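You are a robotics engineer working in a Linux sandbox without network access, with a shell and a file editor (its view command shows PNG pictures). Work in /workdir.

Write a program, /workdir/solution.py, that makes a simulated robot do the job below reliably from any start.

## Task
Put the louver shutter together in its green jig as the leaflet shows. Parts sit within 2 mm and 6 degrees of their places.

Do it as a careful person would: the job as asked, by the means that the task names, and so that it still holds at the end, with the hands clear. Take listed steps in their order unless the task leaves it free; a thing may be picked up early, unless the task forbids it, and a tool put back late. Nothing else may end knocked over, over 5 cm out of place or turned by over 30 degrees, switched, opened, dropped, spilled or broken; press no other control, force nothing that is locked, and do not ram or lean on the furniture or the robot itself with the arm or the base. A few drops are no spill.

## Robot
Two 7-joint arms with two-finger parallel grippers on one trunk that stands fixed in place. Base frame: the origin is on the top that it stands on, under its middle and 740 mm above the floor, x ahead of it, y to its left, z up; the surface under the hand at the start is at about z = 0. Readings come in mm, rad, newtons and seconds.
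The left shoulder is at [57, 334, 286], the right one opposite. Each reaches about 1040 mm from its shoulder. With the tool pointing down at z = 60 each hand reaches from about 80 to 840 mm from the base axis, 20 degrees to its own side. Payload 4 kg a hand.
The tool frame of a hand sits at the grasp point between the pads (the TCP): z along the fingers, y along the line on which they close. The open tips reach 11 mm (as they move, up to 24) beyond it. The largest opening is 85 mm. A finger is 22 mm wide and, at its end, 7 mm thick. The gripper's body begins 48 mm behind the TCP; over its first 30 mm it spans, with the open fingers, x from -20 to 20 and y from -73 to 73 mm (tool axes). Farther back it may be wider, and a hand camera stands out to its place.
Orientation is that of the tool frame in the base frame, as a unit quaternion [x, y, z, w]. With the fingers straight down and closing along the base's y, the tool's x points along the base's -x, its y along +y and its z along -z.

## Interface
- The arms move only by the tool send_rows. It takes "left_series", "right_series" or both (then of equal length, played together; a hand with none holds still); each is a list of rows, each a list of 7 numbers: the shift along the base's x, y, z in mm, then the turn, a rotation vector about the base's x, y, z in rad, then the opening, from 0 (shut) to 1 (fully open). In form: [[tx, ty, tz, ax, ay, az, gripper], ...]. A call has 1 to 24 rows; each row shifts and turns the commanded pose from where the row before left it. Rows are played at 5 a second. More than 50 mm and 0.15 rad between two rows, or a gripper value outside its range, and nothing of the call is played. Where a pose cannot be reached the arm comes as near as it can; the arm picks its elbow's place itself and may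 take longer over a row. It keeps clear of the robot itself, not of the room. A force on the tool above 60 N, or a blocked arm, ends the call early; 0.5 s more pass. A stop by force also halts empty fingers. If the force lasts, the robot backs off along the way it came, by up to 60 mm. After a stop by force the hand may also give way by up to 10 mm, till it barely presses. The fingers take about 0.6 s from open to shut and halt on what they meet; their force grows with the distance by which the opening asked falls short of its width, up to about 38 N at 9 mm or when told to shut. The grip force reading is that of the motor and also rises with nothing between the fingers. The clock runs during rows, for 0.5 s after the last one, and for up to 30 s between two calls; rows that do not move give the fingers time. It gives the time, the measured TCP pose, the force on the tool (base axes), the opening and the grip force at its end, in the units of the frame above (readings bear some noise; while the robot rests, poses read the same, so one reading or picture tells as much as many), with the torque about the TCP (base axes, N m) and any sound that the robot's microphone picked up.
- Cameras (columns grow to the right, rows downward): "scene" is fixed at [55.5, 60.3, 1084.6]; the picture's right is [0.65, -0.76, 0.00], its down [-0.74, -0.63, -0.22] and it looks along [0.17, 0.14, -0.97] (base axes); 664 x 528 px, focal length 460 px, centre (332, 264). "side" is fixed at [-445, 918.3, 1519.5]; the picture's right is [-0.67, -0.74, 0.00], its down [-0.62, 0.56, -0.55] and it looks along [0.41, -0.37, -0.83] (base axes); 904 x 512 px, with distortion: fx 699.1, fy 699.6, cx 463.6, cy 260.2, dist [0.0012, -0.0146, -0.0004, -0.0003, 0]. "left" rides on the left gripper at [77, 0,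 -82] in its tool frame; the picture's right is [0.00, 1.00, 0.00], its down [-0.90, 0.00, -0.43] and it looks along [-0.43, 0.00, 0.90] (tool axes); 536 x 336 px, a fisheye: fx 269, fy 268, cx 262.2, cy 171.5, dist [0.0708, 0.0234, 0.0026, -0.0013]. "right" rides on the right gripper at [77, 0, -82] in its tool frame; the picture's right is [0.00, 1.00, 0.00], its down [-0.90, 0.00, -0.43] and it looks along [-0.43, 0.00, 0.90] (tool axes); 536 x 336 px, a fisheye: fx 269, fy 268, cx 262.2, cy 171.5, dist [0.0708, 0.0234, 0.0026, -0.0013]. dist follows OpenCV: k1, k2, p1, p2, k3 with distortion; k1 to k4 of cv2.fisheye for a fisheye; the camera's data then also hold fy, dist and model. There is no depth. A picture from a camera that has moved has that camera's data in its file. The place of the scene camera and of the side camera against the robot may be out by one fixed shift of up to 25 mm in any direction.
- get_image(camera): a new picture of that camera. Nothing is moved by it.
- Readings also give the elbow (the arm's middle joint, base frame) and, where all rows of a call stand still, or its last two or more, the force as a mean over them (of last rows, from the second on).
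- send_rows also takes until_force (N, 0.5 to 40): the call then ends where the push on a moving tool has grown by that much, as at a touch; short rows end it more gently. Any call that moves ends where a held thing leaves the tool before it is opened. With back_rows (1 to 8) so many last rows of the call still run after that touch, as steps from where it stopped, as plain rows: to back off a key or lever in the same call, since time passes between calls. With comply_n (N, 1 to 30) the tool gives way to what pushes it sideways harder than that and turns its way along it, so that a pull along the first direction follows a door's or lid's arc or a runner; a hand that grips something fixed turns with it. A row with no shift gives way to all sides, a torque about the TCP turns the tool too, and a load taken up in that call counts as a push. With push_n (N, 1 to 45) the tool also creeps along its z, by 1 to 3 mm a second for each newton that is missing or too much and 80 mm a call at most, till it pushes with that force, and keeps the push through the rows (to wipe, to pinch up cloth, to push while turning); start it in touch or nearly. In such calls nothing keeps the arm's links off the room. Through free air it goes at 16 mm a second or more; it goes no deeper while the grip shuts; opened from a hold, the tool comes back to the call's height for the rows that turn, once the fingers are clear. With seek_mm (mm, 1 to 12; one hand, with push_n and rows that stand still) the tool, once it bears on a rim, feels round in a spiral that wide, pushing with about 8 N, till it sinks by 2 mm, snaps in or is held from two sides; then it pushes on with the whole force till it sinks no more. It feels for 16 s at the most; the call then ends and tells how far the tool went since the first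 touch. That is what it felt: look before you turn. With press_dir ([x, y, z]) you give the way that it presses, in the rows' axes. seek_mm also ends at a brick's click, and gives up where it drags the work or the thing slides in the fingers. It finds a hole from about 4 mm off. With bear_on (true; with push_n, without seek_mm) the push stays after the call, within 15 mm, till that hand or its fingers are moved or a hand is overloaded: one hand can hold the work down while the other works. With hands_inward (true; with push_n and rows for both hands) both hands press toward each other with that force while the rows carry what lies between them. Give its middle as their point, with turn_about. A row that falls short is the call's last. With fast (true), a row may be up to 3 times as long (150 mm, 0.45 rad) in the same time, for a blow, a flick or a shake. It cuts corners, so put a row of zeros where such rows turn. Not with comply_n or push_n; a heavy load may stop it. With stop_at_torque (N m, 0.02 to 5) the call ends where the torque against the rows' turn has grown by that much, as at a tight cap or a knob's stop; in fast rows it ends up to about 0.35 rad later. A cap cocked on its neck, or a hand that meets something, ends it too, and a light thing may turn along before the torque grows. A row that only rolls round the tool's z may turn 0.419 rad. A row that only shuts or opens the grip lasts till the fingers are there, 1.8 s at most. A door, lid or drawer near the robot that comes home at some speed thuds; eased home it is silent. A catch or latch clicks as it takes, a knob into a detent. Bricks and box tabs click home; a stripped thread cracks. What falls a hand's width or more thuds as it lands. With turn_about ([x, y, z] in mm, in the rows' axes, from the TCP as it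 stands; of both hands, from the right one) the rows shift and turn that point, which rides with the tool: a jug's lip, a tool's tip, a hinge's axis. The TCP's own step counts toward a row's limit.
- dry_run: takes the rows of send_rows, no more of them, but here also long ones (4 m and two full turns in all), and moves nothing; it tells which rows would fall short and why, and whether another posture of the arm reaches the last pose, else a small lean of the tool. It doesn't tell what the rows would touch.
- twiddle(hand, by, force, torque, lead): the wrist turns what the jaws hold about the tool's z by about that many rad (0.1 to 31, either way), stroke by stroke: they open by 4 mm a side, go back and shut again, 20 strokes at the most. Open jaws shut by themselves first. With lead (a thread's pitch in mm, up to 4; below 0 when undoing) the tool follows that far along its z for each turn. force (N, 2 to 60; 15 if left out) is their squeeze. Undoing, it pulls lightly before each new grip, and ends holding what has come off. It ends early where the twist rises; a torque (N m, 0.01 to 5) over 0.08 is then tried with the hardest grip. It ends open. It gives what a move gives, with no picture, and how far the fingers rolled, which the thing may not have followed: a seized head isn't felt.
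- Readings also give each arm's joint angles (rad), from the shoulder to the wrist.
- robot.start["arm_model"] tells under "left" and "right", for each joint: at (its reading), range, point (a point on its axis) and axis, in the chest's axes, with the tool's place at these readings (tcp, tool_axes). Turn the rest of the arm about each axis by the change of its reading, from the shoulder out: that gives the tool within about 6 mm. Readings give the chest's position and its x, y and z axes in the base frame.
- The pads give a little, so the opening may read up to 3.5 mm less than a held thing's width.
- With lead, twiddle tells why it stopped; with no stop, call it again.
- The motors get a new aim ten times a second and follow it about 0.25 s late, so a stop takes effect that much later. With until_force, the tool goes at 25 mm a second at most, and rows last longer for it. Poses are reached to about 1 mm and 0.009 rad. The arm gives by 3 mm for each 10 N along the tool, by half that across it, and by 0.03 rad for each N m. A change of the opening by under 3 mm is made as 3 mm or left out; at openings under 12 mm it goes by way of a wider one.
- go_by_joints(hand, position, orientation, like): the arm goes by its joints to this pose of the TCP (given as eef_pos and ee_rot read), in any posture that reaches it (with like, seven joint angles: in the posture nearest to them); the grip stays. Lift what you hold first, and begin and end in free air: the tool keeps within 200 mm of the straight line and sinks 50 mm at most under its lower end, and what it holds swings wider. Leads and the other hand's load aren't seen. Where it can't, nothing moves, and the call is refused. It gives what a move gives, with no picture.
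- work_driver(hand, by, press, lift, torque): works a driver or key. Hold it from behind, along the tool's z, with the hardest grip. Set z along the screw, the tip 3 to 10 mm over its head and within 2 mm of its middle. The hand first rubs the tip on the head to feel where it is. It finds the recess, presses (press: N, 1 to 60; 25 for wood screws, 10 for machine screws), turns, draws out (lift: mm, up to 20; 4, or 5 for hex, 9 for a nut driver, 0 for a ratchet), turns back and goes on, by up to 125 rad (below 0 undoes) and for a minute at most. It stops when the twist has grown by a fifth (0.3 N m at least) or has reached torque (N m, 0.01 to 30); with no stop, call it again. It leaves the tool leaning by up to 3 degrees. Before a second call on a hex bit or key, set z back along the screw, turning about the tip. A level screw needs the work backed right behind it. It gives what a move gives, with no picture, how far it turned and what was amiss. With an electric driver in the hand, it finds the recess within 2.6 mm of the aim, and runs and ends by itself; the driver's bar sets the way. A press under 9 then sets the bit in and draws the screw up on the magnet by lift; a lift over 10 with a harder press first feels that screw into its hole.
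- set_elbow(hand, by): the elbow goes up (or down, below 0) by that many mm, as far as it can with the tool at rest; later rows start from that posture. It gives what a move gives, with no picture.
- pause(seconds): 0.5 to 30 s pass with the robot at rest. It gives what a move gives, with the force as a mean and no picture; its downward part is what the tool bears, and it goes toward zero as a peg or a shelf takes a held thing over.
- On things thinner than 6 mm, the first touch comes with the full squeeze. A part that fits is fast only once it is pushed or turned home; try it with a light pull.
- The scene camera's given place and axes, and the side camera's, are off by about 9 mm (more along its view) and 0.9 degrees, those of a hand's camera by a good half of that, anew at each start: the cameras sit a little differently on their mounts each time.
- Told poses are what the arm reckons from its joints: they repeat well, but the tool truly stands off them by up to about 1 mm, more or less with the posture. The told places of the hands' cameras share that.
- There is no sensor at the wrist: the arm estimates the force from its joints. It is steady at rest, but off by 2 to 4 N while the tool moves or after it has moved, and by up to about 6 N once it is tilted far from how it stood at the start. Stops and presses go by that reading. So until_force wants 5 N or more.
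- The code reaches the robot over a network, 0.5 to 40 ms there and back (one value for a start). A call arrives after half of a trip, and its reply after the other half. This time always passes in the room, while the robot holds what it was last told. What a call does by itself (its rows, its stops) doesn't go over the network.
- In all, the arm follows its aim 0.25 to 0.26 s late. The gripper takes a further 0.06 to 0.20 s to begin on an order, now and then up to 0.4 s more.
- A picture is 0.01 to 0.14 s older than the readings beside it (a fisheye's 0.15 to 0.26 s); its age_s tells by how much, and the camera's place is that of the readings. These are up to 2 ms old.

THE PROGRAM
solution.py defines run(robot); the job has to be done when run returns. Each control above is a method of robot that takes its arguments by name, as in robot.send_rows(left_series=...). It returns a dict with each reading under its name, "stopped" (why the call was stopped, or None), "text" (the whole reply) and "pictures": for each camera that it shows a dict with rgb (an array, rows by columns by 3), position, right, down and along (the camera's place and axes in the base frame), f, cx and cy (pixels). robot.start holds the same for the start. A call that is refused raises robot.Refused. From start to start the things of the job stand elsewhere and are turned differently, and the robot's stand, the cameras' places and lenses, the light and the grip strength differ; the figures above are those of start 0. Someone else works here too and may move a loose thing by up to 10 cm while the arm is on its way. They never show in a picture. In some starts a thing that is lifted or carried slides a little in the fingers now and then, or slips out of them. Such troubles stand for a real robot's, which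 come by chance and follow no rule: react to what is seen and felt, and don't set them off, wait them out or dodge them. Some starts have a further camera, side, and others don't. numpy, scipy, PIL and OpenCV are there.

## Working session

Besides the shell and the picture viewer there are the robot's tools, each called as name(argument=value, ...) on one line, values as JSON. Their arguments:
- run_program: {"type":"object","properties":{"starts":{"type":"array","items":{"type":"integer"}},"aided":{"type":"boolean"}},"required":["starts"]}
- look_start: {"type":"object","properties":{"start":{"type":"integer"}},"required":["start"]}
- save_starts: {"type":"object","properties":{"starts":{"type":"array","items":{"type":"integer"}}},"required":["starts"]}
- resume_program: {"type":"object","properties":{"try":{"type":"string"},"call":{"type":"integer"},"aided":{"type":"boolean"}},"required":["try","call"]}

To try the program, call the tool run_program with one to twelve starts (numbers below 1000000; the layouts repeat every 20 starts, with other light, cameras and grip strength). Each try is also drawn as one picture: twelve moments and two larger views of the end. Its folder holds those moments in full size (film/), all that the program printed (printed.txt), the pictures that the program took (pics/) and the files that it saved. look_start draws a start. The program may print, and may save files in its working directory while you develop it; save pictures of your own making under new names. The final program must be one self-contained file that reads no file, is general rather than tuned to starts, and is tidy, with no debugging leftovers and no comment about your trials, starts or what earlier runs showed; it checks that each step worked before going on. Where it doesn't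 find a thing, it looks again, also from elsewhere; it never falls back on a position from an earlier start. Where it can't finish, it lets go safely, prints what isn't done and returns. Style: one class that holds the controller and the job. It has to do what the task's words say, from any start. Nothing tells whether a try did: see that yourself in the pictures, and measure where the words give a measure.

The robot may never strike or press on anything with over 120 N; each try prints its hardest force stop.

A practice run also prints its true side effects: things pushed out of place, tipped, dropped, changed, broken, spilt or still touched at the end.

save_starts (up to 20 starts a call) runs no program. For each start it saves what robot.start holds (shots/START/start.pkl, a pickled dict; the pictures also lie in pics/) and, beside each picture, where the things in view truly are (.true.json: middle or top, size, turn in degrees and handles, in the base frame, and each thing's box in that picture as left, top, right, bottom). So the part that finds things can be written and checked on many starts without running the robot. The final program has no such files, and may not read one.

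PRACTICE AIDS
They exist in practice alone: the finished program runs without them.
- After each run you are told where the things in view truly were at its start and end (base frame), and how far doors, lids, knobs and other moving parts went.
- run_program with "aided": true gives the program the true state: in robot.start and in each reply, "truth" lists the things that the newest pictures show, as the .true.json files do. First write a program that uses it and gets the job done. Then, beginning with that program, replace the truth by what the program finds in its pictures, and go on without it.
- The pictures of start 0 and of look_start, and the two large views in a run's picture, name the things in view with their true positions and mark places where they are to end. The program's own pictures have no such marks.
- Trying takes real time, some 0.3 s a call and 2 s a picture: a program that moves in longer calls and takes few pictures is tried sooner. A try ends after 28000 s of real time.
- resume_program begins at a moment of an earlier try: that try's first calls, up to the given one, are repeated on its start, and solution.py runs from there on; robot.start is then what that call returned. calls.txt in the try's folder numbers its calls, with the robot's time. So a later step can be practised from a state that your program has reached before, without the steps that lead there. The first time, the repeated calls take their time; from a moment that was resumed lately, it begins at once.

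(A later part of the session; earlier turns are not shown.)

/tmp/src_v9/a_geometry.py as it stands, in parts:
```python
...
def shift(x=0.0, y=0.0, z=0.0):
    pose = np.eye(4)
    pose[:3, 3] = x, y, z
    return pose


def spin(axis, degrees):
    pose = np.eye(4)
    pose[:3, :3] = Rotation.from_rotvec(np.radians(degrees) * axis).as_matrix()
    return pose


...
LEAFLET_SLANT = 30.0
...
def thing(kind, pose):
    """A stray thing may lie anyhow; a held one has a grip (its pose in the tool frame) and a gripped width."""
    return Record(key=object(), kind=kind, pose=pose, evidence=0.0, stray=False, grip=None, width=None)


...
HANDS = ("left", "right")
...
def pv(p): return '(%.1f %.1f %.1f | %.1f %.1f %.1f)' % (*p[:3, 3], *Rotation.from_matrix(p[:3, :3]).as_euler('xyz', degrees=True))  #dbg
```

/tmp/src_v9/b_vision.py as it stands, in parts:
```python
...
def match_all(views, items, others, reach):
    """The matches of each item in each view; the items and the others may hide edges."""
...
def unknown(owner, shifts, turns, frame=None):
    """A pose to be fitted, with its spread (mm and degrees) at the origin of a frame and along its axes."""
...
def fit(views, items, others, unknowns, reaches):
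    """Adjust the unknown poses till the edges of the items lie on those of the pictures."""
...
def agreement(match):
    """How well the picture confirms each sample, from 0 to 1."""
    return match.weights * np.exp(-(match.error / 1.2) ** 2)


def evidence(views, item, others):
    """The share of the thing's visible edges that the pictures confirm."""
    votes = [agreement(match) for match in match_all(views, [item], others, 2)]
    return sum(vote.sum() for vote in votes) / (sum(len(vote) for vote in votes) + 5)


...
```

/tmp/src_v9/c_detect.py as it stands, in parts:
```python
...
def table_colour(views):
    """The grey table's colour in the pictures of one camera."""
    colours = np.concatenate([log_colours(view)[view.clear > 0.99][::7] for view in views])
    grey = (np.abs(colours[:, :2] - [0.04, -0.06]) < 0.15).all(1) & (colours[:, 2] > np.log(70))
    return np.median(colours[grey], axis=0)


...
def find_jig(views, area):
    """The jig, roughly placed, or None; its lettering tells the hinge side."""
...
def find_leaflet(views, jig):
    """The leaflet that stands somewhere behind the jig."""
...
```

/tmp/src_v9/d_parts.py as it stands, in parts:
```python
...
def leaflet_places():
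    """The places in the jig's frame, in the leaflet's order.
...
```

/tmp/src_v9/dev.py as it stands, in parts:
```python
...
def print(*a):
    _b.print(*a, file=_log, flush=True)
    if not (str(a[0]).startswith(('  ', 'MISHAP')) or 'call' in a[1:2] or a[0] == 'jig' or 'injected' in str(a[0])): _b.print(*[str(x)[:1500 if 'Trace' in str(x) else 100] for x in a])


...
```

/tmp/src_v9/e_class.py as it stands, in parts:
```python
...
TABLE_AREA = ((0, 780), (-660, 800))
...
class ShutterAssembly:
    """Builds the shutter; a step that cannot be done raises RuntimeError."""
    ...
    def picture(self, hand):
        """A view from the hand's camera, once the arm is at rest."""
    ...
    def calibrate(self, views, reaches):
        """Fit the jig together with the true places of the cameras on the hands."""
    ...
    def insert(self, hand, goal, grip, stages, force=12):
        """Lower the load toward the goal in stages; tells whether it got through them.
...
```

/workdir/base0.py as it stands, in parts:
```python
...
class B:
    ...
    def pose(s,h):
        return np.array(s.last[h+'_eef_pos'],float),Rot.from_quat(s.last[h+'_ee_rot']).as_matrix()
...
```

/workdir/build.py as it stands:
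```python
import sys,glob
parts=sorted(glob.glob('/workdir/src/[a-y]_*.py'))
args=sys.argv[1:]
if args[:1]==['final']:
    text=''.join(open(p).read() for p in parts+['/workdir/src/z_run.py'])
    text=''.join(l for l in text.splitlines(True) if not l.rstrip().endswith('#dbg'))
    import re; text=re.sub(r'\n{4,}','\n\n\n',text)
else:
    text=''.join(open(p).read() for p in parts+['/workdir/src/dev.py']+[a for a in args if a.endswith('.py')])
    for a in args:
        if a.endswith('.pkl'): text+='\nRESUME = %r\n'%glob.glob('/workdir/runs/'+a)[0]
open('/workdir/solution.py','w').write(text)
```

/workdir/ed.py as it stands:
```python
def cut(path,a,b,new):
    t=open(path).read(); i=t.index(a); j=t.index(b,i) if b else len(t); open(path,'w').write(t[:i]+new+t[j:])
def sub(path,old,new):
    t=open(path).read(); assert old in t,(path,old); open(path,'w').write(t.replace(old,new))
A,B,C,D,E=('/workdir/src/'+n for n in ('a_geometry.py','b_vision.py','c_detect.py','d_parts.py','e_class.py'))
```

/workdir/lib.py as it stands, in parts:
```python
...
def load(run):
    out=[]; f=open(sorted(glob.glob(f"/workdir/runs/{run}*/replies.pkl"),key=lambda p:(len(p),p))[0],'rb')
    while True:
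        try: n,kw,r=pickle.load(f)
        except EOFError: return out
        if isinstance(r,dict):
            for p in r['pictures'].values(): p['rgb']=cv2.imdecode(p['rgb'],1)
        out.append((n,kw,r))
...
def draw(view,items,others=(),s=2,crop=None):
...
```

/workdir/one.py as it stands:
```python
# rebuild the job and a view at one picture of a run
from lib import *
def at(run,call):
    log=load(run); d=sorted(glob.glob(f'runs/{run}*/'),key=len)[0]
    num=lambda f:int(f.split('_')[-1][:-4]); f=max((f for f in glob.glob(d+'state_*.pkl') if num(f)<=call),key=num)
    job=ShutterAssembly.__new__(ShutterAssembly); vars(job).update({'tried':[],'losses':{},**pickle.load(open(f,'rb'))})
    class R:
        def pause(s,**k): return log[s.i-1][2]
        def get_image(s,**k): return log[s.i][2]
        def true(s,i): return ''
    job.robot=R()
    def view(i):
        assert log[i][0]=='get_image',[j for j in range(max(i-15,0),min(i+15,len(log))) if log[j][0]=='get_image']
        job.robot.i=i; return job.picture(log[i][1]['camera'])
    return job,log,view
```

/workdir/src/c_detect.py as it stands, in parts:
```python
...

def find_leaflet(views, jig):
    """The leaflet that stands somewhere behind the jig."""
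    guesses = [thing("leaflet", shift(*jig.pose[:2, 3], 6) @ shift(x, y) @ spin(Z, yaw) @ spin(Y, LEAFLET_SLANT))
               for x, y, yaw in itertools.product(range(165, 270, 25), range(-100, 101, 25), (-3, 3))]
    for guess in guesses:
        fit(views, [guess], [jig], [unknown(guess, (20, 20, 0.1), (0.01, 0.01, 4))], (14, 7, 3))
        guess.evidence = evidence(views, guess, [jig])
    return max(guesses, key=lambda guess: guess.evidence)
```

```bash
cd /workdir; grep -H '^jig' runs/0[2-4]*/log.txt | sed -E 's/runs\/([0-9]+)_start([0-9]+)\/log.txt:jig \(([-0-9.]+) ([-0-9.]+) [^)]*\) leaflet \(([-0-9.]+) ([-0-9.]+) [^|]*\| [-0-9.]+ [-0-9.]+ ([-0-9.]+)\) ([0-9.]+).*/\2 \1 \3 \4 \5 \6 \7 \8/' | awk '{printf "%d %s %s  dx %.0f dy %.0f yaw %s ev %s\n", $1%20,$1,$2,$5-$3,$6-$4,$7,$8}' | sort -n -k1 -k2 | awk '{printf "%s%s", $0, (NR%2?"   |   ":"\n")}'
```

```text
0 0 021  dx 189 dy 36 yaw 4.6 ev 0.9   |   0 0 024  dx 189 dy 37 yaw 4.6 ev 0.9
0 20 032  dx 189 dy 37 yaw 4.6 ev 0.92   |   0 40 033  dx 189 dy 37 yaw 4.6 ev 0.87
0 40 034  dx 189 dy 37 yaw 4.6 ev 0.89   |   0 60 035  dx 189 dy 37 yaw 4.7 ev 0.91
0 80 044  dx 189 dy 37 yaw 4.5 ev 0.88   |   1 1 021  dx 205 dy 73 yaw -1.4 ev 0.5
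1 1 022  dx 205 dy 73 yaw -1.4 ev 0.49   |   1 21 032  dx 205 dy 72 yaw -1.4 ev 0.47
1 61 035  dx 201 dy -32 yaw -1.8 ev 0.62   |   1 81 044  dx 205 dy 73 yaw -1.2 ev 0.52
1 101 047  dx 205 dy 73 yaw -1.2 ev 0.52   |   2 2 021  dx 210 dy -1 yaw 0.9 ev 0.91
2 22 033  dx 210 dy -1 yaw 1.0 ev 0.9   |   2 62 035  dx 210 dy -1 yaw 0.9 ev 0.91
2 82 045  dx 210 dy -1 yaw 1.0 ev 0.89   |   3 3 022  dx 214 dy -0 yaw 0.0 ev 0.9
3 23 032  dx 214 dy 0 yaw 0.1 ev 0.9   |   3 63 035  dx 214 dy -0 yaw 0.0 ev 0.92
3 83 045  dx 214 dy 0 yaw -0.1 ev 0.86   |   4 4 021  dx 212 dy -13 yaw -0.6 ev 0.92
4 4 024  dx 212 dy -13 yaw -0.5 ev 0.92   |   4 64 035  dx 212 dy -13 yaw -0.6 ev 0.89
4 84 045  dx 212 dy -13 yaw -0.6 ev 0.9   |   5 5 021  dx 214 dy 0 yaw 0.0 ev 0.91
5 25 033  dx 214 dy 0 yaw 0.1 ev 0.88   |   5 45 034  dx 214 dy 0 yaw 0.1 ev 0.9
5 65 035  dx 214 dy -0 yaw -0.0 ev 0.91   |   5 85 045  dx 214 dy 0 yaw 0.0 ev 0.92
6 6 021  dx 214 dy 0 yaw -0.1 ev 0.88   |   6 6 022  dx 214 dy 0 yaw -0.0 ev 0.88
6 26 032  dx 214 dy -0 yaw 0.1 ev 0.84   |   6 66 040  dx 214 dy 0 yaw 0.1 ev 0.85
6 86 045  dx 214 dy 0 yaw 0.0 ev 0.9   |   7 7 022  dx 214 dy 0 yaw -0.1 ev 0.53
7 27 033  dx 214 dy 0 yaw 0.0 ev 0.93   |   7 67 040  dx 214 dy 0 yaw -0.0 ev 0.91
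7 87 045  dx 214 dy 0 yaw 0.1 ev 0.92   |   8 8 022  dx 206 dy 9 yaw 0.1 ev 0.9
8 68 040  dx 206 dy 9 yaw 0.2 ev 0.9   |   8 88 045  dx 206 dy 9 yaw 0.2 ev 0.88
9 89 045  dx 209 dy 12 yaw 1.1 ev 0.88   |   10 10 021  dx 214 dy -0 yaw 0.0 ev 0.92
10 10 024  dx 214 dy -0 yaw 0.0 ev 0.92   |   10 70 040  dx 214 dy -0 yaw -0.0 ev 0.92
10 90 045  dx 214 dy -0 yaw 0.0 ev 0.92   |   11 11 022  dx 214 dy -0 yaw 0.0 ev 0.91
11 71 040  dx 214 dy -0 yaw 0.0 ev 0.86   |   11 91 045  dx 214 dy -0 yaw -0.0 ev 0.88
12 12 021  dx 214 dy -0 yaw -0.0 ev 0.88   |   12 12 024  dx 214 dy 0 yaw 0.0 ev 0.88
12 52 032  dx 214 dy -0 yaw -0.1 ev 0.9   |   12 72 040  dx 214 dy -0 yaw -0.0 ev 0.91
12 92 045  dx 214 dy -0 yaw -0.0 ev 0.9   |   13 13 027  dx 214 dy 0 yaw 0.0 ev 0.9
13 33 032  dx 214 dy -0 yaw -0.1 ev 0.89   |   13 73 040  dx 214 dy 0 yaw -0.0 ev 0.9
13 93 045  dx 214 dy 0 yaw -0.0 ev 0.92   |   14 14 027  dx 211 dy 23 yaw 1.7 ev 0.92
14 74 044  dx 211 dy 23 yaw 1.7 ev 0.92   |   15 15 027  dx 200 dy -32 yaw 2.3 ev 0.93
15 75 044  dx 200 dy -32 yaw 2.2 ev 0.93   |   16 76 044  dx 206 dy 17 yaw -2.7 ev 0.89
17 17 027  dx 214 dy -0 yaw 0.0 ev 0.89   |   17 77 044  dx 214 dy 0 yaw 0.1 ev 0.91
18 18 027  dx 205 dy -3 yaw -0.1 ev 0.85   |   18 78 044  dx 205 dy -3 yaw 0.1 ev 0.85
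19 19 027  dx 214 dy 0 yaw 0.0 ev 0.91   |   19 79 044  dx 214 dy 0 yaw 0.0 ev 0.89
```

```bash
cd /workdir; cat > /tmp/lf.py <<'EOF'
import sys; sys.path.insert(0,'/workdir')
from one import *
job,log,view=at('047_start101',64)
idx=[i for i in range(64) if log[i][0]=='get_image'][:10]; print(idx)
lf=[f for f in job.fixtures if f.kind=='leaflet'][0]; job.fixtures=[job.jig]
views=[view(i) for i in idx]
good=thing('leaflet',shift(337+201,171-32,6)@spin(Z,-1.8)@spin(Y,30))
fit(views,[good],[job.jig],[unknown(good,(20,20,0.1),(0.01,0.01,4))],(14,7,3)); print(pv(good.pose),evidence(views,good,[job.jig]),evidence(views,lf,[job.jig]))
ims=[draw(v,[good],[job.jig],3) for v in views]
ims=[cv2.resize(cv2.dilate(i,np.ones((3,3))),(536,336),interpolation=cv2.INTER_AREA) for i in ims]
while len(ims)%3: ims.append(ims[0]*0)
cv2.imwrite('/tmp/a.png',np.vstack([np.hstack(ims[k:k+3]) for k in range(0,len(ims),3)]))
for m in match_all(views,[good],[job.jig],2): print(len(m.error),agreement(m).mean().round(2))
EOF
python3 /tmp/lf.py
```

```text
[10, 13, 17, 20, 23, 27, 30, 33, 36, 39]
(539.8 138.6 6.0 | 0.0 30.0 -1.1) 0.8848047335805962 0.5068281253453587
41 0.97
42 0.96
69 0.96
13 0.98
52 0.78
24 0.74
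```

```bash
cd /workdir; cat > /tmp/e4.py <<'EOF'
import sys; sys.path.insert(0,'/workdir')
from ed import *
cut(C,'def find_leaflet(',None,'''def find_leaflet(views, jig):
    """The leaflet that stands somewhere behind the jig: first the line of its lower edge, then its place on that."""
    def best_of(poses, reaches):
        guesses = [thing("leaflet", pose) for pose in poses]
        for guess in guesses:
            fit(views, [guess], [jig], [unknown(guess, (20, 20, 0.1), (0.01, 0.01, 4))], reaches)
            guess.evidence = evidence(views, guess, [jig])
        return max(guesses, key=lambda guess: guess.evidence)

    rough = best_of([shift(*jig.pose[:2, 3], 6) @ shift(x, y) @ spin(Z, yaw) @ spin(Y, LEAFLET_SLANT)
                     for x, y, yaw in itertools.product(range(165, 270, 15), range(-90, 91, 30), (-3, 3))], (14, 7, 3))
    return best_of([rough.pose @ shift(y=y) for y in range(-198, 199, 6)], (5, 3, 2))
''')
EOF
python3 /tmp/e4.py; cat > /tmp/lf2.py <<'EOF'
import sys; sys.path.insert(0,'/workdir')
import lib; from lib import *
import builtins,os
runs=sorted(glob.glob('/workdir/runs/04[45]_*'))+glob.glob('/workdir/runs/047_*')+glob.glob('/workdir/runs/035_start61')+glob.glob('/workdir/runs/040_*')
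fl=lib.find_leaflet
for r in runs[int(sys.argv[1])::2]:
    log=load(os.path.basename(r)); job=ShutterAssembly.__new__(ShutterAssembly)
    idx=[i for i in range(len(log)) if log[i][0]=='get_image'][:10]
    job.mount={h:Record(pose=np.eye(4),table=None) for h in HANDS}; job.fixtures=[]; job.loose=[]; job.places=leaflet_places()
    class R:
        def pause(s,**k): return log[s.i-1][2]
        def get_image(s,**k): return log[s.i][2]
    job.robot=R(); views=[]
    for i in idx: job.robot.i=i; views.append(job.picture(log[i][1]['camera']))
    for m in job.mount.values(): m.table=table_colour([v for v in views if v.mount is m])
    job.jig=find_jig(views,TABLE_AREA)
    if not job.jig: print(r,'nojig'); continue
    job.calibrate(views,[(14,9,6),(4,)]); t=time.time()
    l=find_leaflet(views,job.jig); print(os.path.basename(r),int(r.split('start')[1])%20,(l.pose-job.jig.pose)[:2,3].round(),pv(l.pose),round(l.evidence,2),round(time.time()-t,1),flush=True)
EOF
python3 /tmp/lf2.py 0 & python3 /tmp/lf2.py 1; wait
```

```text
044_start75 15 [200. -32.] (537.4 -12.3 6.0 | 0.0 30.0 2.2) 0.93 4.6
044_start74 14 [211.  23.] (548.4 43.6 6.0 | 0.0 30.0 1.7) 0.92 4.7
044_start76 16 [206.  17.] (542.9 36.4 5.9 | -0.0 30.0 -2.7) 0.89 4.6
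044_start77 17 [214.   0.] (551.0 21.1 6.0 | -0.0 30.0 0.1) 0.91 4.9
044_start78 18 [205.  -3.] (542.5 -81.7 6.0 | -0.0 30.0 -0.0) 0.85 4.7
044_start79 19 [214.   0.] (550.9 20.4 6.0 | -0.0 30.0 0.0) 0.89 4.8
044_start81 1 [202. -33.] (539.1 137.2 6.0 | 0.0 30.0 -1.2) 0.88 4.5
044_start80 0 [189.  37.] (425.7 257.2 6.0 | 0.0 30.0 4.5) 0.88 5.2
045_start83 3 [214.  -0.] (551.8 19.2 6.0 | 0.0 30.0 -0.2) 0.86 4.4
045_start82 2 [210.  -1.] (546.7 19.4 6.0 | -0.0 30.0 1.0) 0.89 4.6
045_start85 5 [214.   0.] (500.6 120.7 5.9 | 0.0 30.0 0.0) 0.92 5.2
045_start84 4 [212. -13.] (498.4 106.8 6.0 | 0.0 30.0 -0.6) 0.9 5.1
045_start87 7 [214.   1.] (551.4 20.8 6.0 | -0.0 30.0 0.1) 0.92 4.7
045_start86 6 [214.   0.] (549.9 -79.7 5.9 | 0.0 30.0 0.0) 0.9 4.6
045_start89 9 [209.  12.] (545.0 182.4 6.0 | 0.0 30.0 1.1) 0.88 4.4
045_start88 8 [206.   9.] (542.7 -71.1 5.9 | 0.0 30.0 0.2) 0.88 4.4
045_start90 10 [214.   0.] (550.7 20.3 6.0 | -0.0 30.0 -0.0) 0.92 4.5
045_start91 11 [214.  -0.] (500.6 -30.1 6.0 | 0.0 30.0 -0.0) 0.88 5.3
045_start92 12 [214.  -0.] (551.0 219.9 6.0 | 0.0 30.0 -0.0) 0.9 4.3
045_start93 13 [214.  -0.] (551.5 20.0 6.0 | 0.0 30.0 -0.0) 0.92 4.7
047_start101 1 [202. -33.] (539.7 138.4 6.0 | 0.0 30.0 -1.2) 0.89 4.3
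035_start61 1 [202. -33.] (539.3 137.1 5.9 | 0.0 30.0 -1.4) 0.91 4.7
040_start68 8 [206.   9.] (543.3 -71.4 5.9 | -0.0 30.0 0.2) 0.9 5.0
040_start70 10 [214.  -0.] (551.9 20.1 6.0 | 0.0 30.0 -0.0) 0.92 4.7
040_start67 7 [214.   0.] (550.5 20.4 5.9 | -0.0 30.0 -0.0) 0.91 4.9
040_start73 13 [214.   0.] (551.3 20.3 6.0 | -0.0 30.0 -0.0) 0.9 4.6
040_start72 12 [214.  -0.] (550.6 220.9 6.0 | 0.0 30.0 -0.0) 0.9 4.4Traceback (most recent call last):
  File "/tmp/lf2.py", line 15, in <module>
    for m in job.mount.values(): m.table=table_colour([v for v in views if v.mount is m])
                                         ~~~~~~~~~~~~^^^^^^^^^^^^^^^^^^^^^^^^^^^^^^^^^^^^
  File "/workdir/src/c_detect.py", line 22, in table_colour
    colours = np.concatenate([log_colours(view)[view.clear > 0.99][::7] for view in views])
ValueError: need at least one array to concatenate
```

```bash
cd /workdir; cat > /tmp/fx.py <<'EOF'
import sys; sys.path.insert(0,'/workdir')
from lib import *
import os
for r in sorted(glob.glob('/workdir/runs/04[045]_*')+glob.glob('/workdir/runs/035_*'),key=lambda r:int(r.split('start')[1])%20):
    st=sorted(glob.glob(r+'/state_*.pkl'))
    if not st: continue
    s=pickle.load(open(st[0],'rb')); j=s['jig'].pose
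    print(os.path.basename(r),[(f.kind[:4],(f.pose-j)[:2,3].round().tolist(),round(float(f.evidence),2)) for f in s['fixtures'] if f.kind in('rack','peg block')],len(s['loose']),sorted((round(float(i.evidence),2),i.kind) for i in s['loose'] if i.kind!='slat')[:2])
EOF
python3 /tmp/fx.py; cat runs/04[45]*/log.txt | grep '  look' | awk '{print $2}' | sort -n | head -20 | tr '\n' ' '; echo; cat runs/04[45]*/log.txt | grep '  confirm' | awk '{print $2}' | sort -n | head -12 | tr '\n' ' '; echo; cat runs/04[45]*/log.txt | grep '  cross' | awk '{print $(NF), $2}' | sort -n | head -12 | tr '\n' ' '
```

```text
044_start80 [('rack', [-35.0, -330.0], 0.91), ('peg ', [171.0, -90.0], 0.86)] 17 [(0.75, 'cover'), (0.85, 'plain stile')]
035_start60 [('rack', [-35.0, -330.0], 0.92), ('peg ', [171.0, -90.0], 0.89)] 17 [(0.81, 'cover'), (0.88, 'plain stile')]
044_start81 [('rack', [-35.0, -330.0], 0.9), ('peg ', [170.0, -90.0], 0.95)] 17 [(0.69, 'plain stile'), (0.82, 'rail')]
035_start61 [('rack', [-35.0, -330.0], 0.88), ('peg ', [170.0, -90.0], 0.91)] 17 [(0.78, 'rail'), (0.8, 'cover')]
045_start82 [('rack', [-35.0, -330.0], 0.9), ('peg ', [170.0, -90.0], 0.92)] 17 [(0.86, 'cover'), (0.87, 'hinge stile')]
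035_start62 [('rack', [-35.0, -330.0], 0.86), ('peg ', [170.0, -90.0], 0.88)] 17 [(0.8, 'rail'), (0.82, 'rail')]
045_start83 [('rack', [-36.0, -330.0], 0.77), ('peg ', [170.0, -90.0], 0.89)] 17 [(0.69, 'rail'), (0.74, 'rail')]
035_start63 [('rack', [-35.0, -330.0], 0.88), ('peg ', [171.0, -90.0], 0.93)] 17 [(0.79, 'rail'), (0.79, 'rail')]
045_start84 [('rack', [-35.0, -330.0], 0.89), ('peg ', [170.0, -90.0], 0.93)] 17 [(0.87, 'cover'), (0.88, 'hinge stile')]
035_start64 [('rack', [-35.0, -330.0], 0.89), ('peg ', [171.0, -90.0], 0.93)] 17 [(0.86, 'cover'), (0.86, 'hinge stile')]
045_start85 [('rack', [-35.0, -331.0], 0.89), ('peg ', [170.0, -90.0], 0.93)] 17 [(0.86, 'cover'), (0.86, 'peg')]
035_start65 [('rack', [-35.0, -330.0], 0.9), ('peg ', [171.0, -90.0], 0.91)] 17 [(0.85, 'cover'), (0.86, 'plain stile')]
040_start66 [('rack', [-35.0, -330.0], 0.86), ('peg ', [171.0, -90.0], 0.89)] 17 [(0.79, 'rail'), (0.81, 'hinge stile')]
045_start86 [('rack', [-35.0, -330.0], 0.91), ('peg ', [170.0, -90.0], 0.91)] 17 [(0.82, 'hinge stile'), (0.87, 'rail')]
040_start67 [('rack', [-35.0, -330.0], 0.88), ('peg ', [170.0, -90.0], 0.94)] 17 [(0.83, 'rail'), (0.85, 'cover')]
045_start87 [('rack', [-35.0, -330.0], 0.88), ('peg ', [170.0, -90.0], 0.94)] 17 [(0.84, 'rail'), (0.85, 'rail')]
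040_start68 [('rack', [-35.0, -330.0], 0.92), ('peg ', [170.0, -90.0], 0.89)] 17 [(0.83, 'hinge stile'), (0.86, 'rail')]
045_start88 [('rack', [-35.0, -330.0], 0.81), ('peg ', [170.0, -90.0], 0.86)] 17 [(0.83, 'rail'), (0.84, 'hinge stile')]
045_start89 [('rack', [-35.0, -330.0], 0.87), ('peg ', [170.0, -90.0], 0.91)] 17 [(0.75, 'cover'), (0.75, 'cover')]
040_start70 [('rack', [-35.0, -330.0], 0.9), ('peg ', [171.0, -90.0], 0.93)] 17 [(0.81, 'peg'), (0.86, 'cover')]
045_start90 [('rack', [-35.0, -330.0], 0.88), ('peg ', [171.0, -90.0], 0.94)] 17 [(0.78, 'peg'), (0.85, 'cover')]
045_start91 [('rack', [-35.0, -330.0], 0.88), ('peg ', [170.0, -90.0], 0.88)] 17 [(0.82, 'hinge stile'), (0.82, 'peg')]
040_start71 [('rack', [-35.0, -330.0], 0.83), ('peg ', [171.0, -90.0], 0.89)] 17 [(0.8, 'peg'), (0.84, 'hinge stile')]
040_start72 [('rack', [-35.0, -330.0], 0.9), ('peg ', [170.0, -90.0], 0.92)] 17 [(0.81, 'cover'), (0.82, 'plain stile')]
045_start92 [('rack', [-35.0, -330.0], 0.89), ('peg ', [170.0, -90.0], 0.91)] 17 [(0.81, 'cover'), (0.85, 'cover')]
045_start93 [('rack', [-35.0, -330.0], 0.9), ('peg ', [170.0, -90.0], 0.94)] 17 [(0.84, 'hinge stile'), (0.84, 'plain stile')]
040_start73 [('rack', [-35.0, -330.0], 0.9), ('peg ', [170.0, -90.0], 0.91)] 17 [(0.83, 'rail'), (0.85, 'hinge stile')]
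044_start74 [('rack', [-35.0, -330.0], 0.9), ('peg ', [171.0, -90.0], 0.92)] 17 [(0.86, 'rail'), (0.88, 'hinge stile')]
044_start75 [('rack', [-35.0, -330.0], 0.87), ('peg ', [170.0, -90.0], 0.93)] 17 [(0.83, 'peg'), (0.86, 'plain stile')]
044_start76 [('rack', [-35.0, -330.0], 0.89), ('peg ', [170.0, -90.0], 0.94)] 17 [(0.84, 'rail'), (0.86, 'cover')]
044_start77 [('rack', [-34.0, -330.0], 0.89), ('peg ', [170.0, -90.0], 0.93)] 17 [(0.82, 'cover'), (0.86, 'plain stile')]
044_start78 [('rack', [-35.0, -330.0], 0.92), ('peg ', [171.0, -90.0], 0.89)] 17 [(0.74, 'hinge stile'), (0.8, 'cover')]
044_start79 [('rack', [-35.0, -330.0], 0.89), ('peg ', [170.0, -90.0], 0.95)] 17 [(0.82, 'rail'), (0.84, 'cover')]
0.01 0.05 0.07 0.18 0.61 0.63 0.64 0.65 0.65 0.65 0.67 0.67 0.68 0.71 0.71 0.71 0.71 0.72 0.72 0.75 
0.08 0.7 0.76 0.77 0.77 0.78 0.78 0.78 0.79 0.79 0.79 0.79 
0.59 rail 0.62 slat 0.64 cover 0.66 slat 0.66 slat 0.67 cover 0.67 slat 0.68 cover 0.69 rail 0.69 rail 0.69 rail 0.7 cover 
```

```bash
cd /workdir && ls && python3 build.py final && awk 'length>120' solution.py | head; python3 -c "import solution"; wc -l solution.py; cp solution.py /tmp/final_v3.py; diff /tmp/final_v2.py /tmp/final_v3.py
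```

```text
base0.py
build.py
c1.py
drop.sh
ed.py
exp
fing.py
hist.py
jig.pkl
jig2.pkl
joints.py
lg.sh
lib.py
m1.py
m2.py
m3.py
m4.py
m5.py
meas.py
mont.py
one.py
pics
rp.py
rq.py
runs
sf.py
shots
solution.py
src
start0
stats.py
t1.py
t2.py
t3.py
t4.py
t5.py
t6.py
t7.py
track.py
v
vis0.py
world.py
1947 solution.py
856,862c856,866
<     """The leaflet that stands somewhere behind the jig."""
<     guesses = [thing("leaflet", shift(*jig.pose[:2, 3], 6) @ shift(x, y) @ spin(Z, yaw) @ spin(Y, LEAFLET_SLANT))
<                for x, y, yaw in itertools.product(range(165, 270, 25), range(-100, 101, 25), (-3, 3))]
<     for guess in guesses:
<         fit(views, [guess], [jig], [unknown(guess, (20, 20, 0.1), (0.01, 0.01, 4))], (14, 7, 3))
<         guess.evidence = evidence(views, guess, [jig])
<     return max(guesses, key=lambda guess: guess.evidence)
---
>     """The leaflet that stands somewhere behind the jig: first the line of its lower edge, then its place on that."""
>     def best_of(poses, reaches):
>         guesses = [thing("leaflet", pose) for pose in poses]
>         for guess in guesses:
>             fit(views, [guess], [jig], [unknown(guess, (20, 20, 0.1), (0.01, 0.01, 4))], reaches)
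>             guess.evidence = evidence(views, guess, [jig])
>         return max(guesses, key=lambda guess: guess.evidence)
> 
>     rough = best_of([shift(*jig.pose[:2, 3], 6) @ shift(x, y) @ spin(Z, yaw) @ spin(Y, LEAFLET_SLANT)
>                      for x, y, yaw in itertools.product(range(165, 270, 15), range(-90, 91, 30), (-3, 3))], (14, 7, 3))
>     return best_of([rough.pose @ shift(y=y) for y in range(-198, 199, 6)], (5, 3, 2))
```

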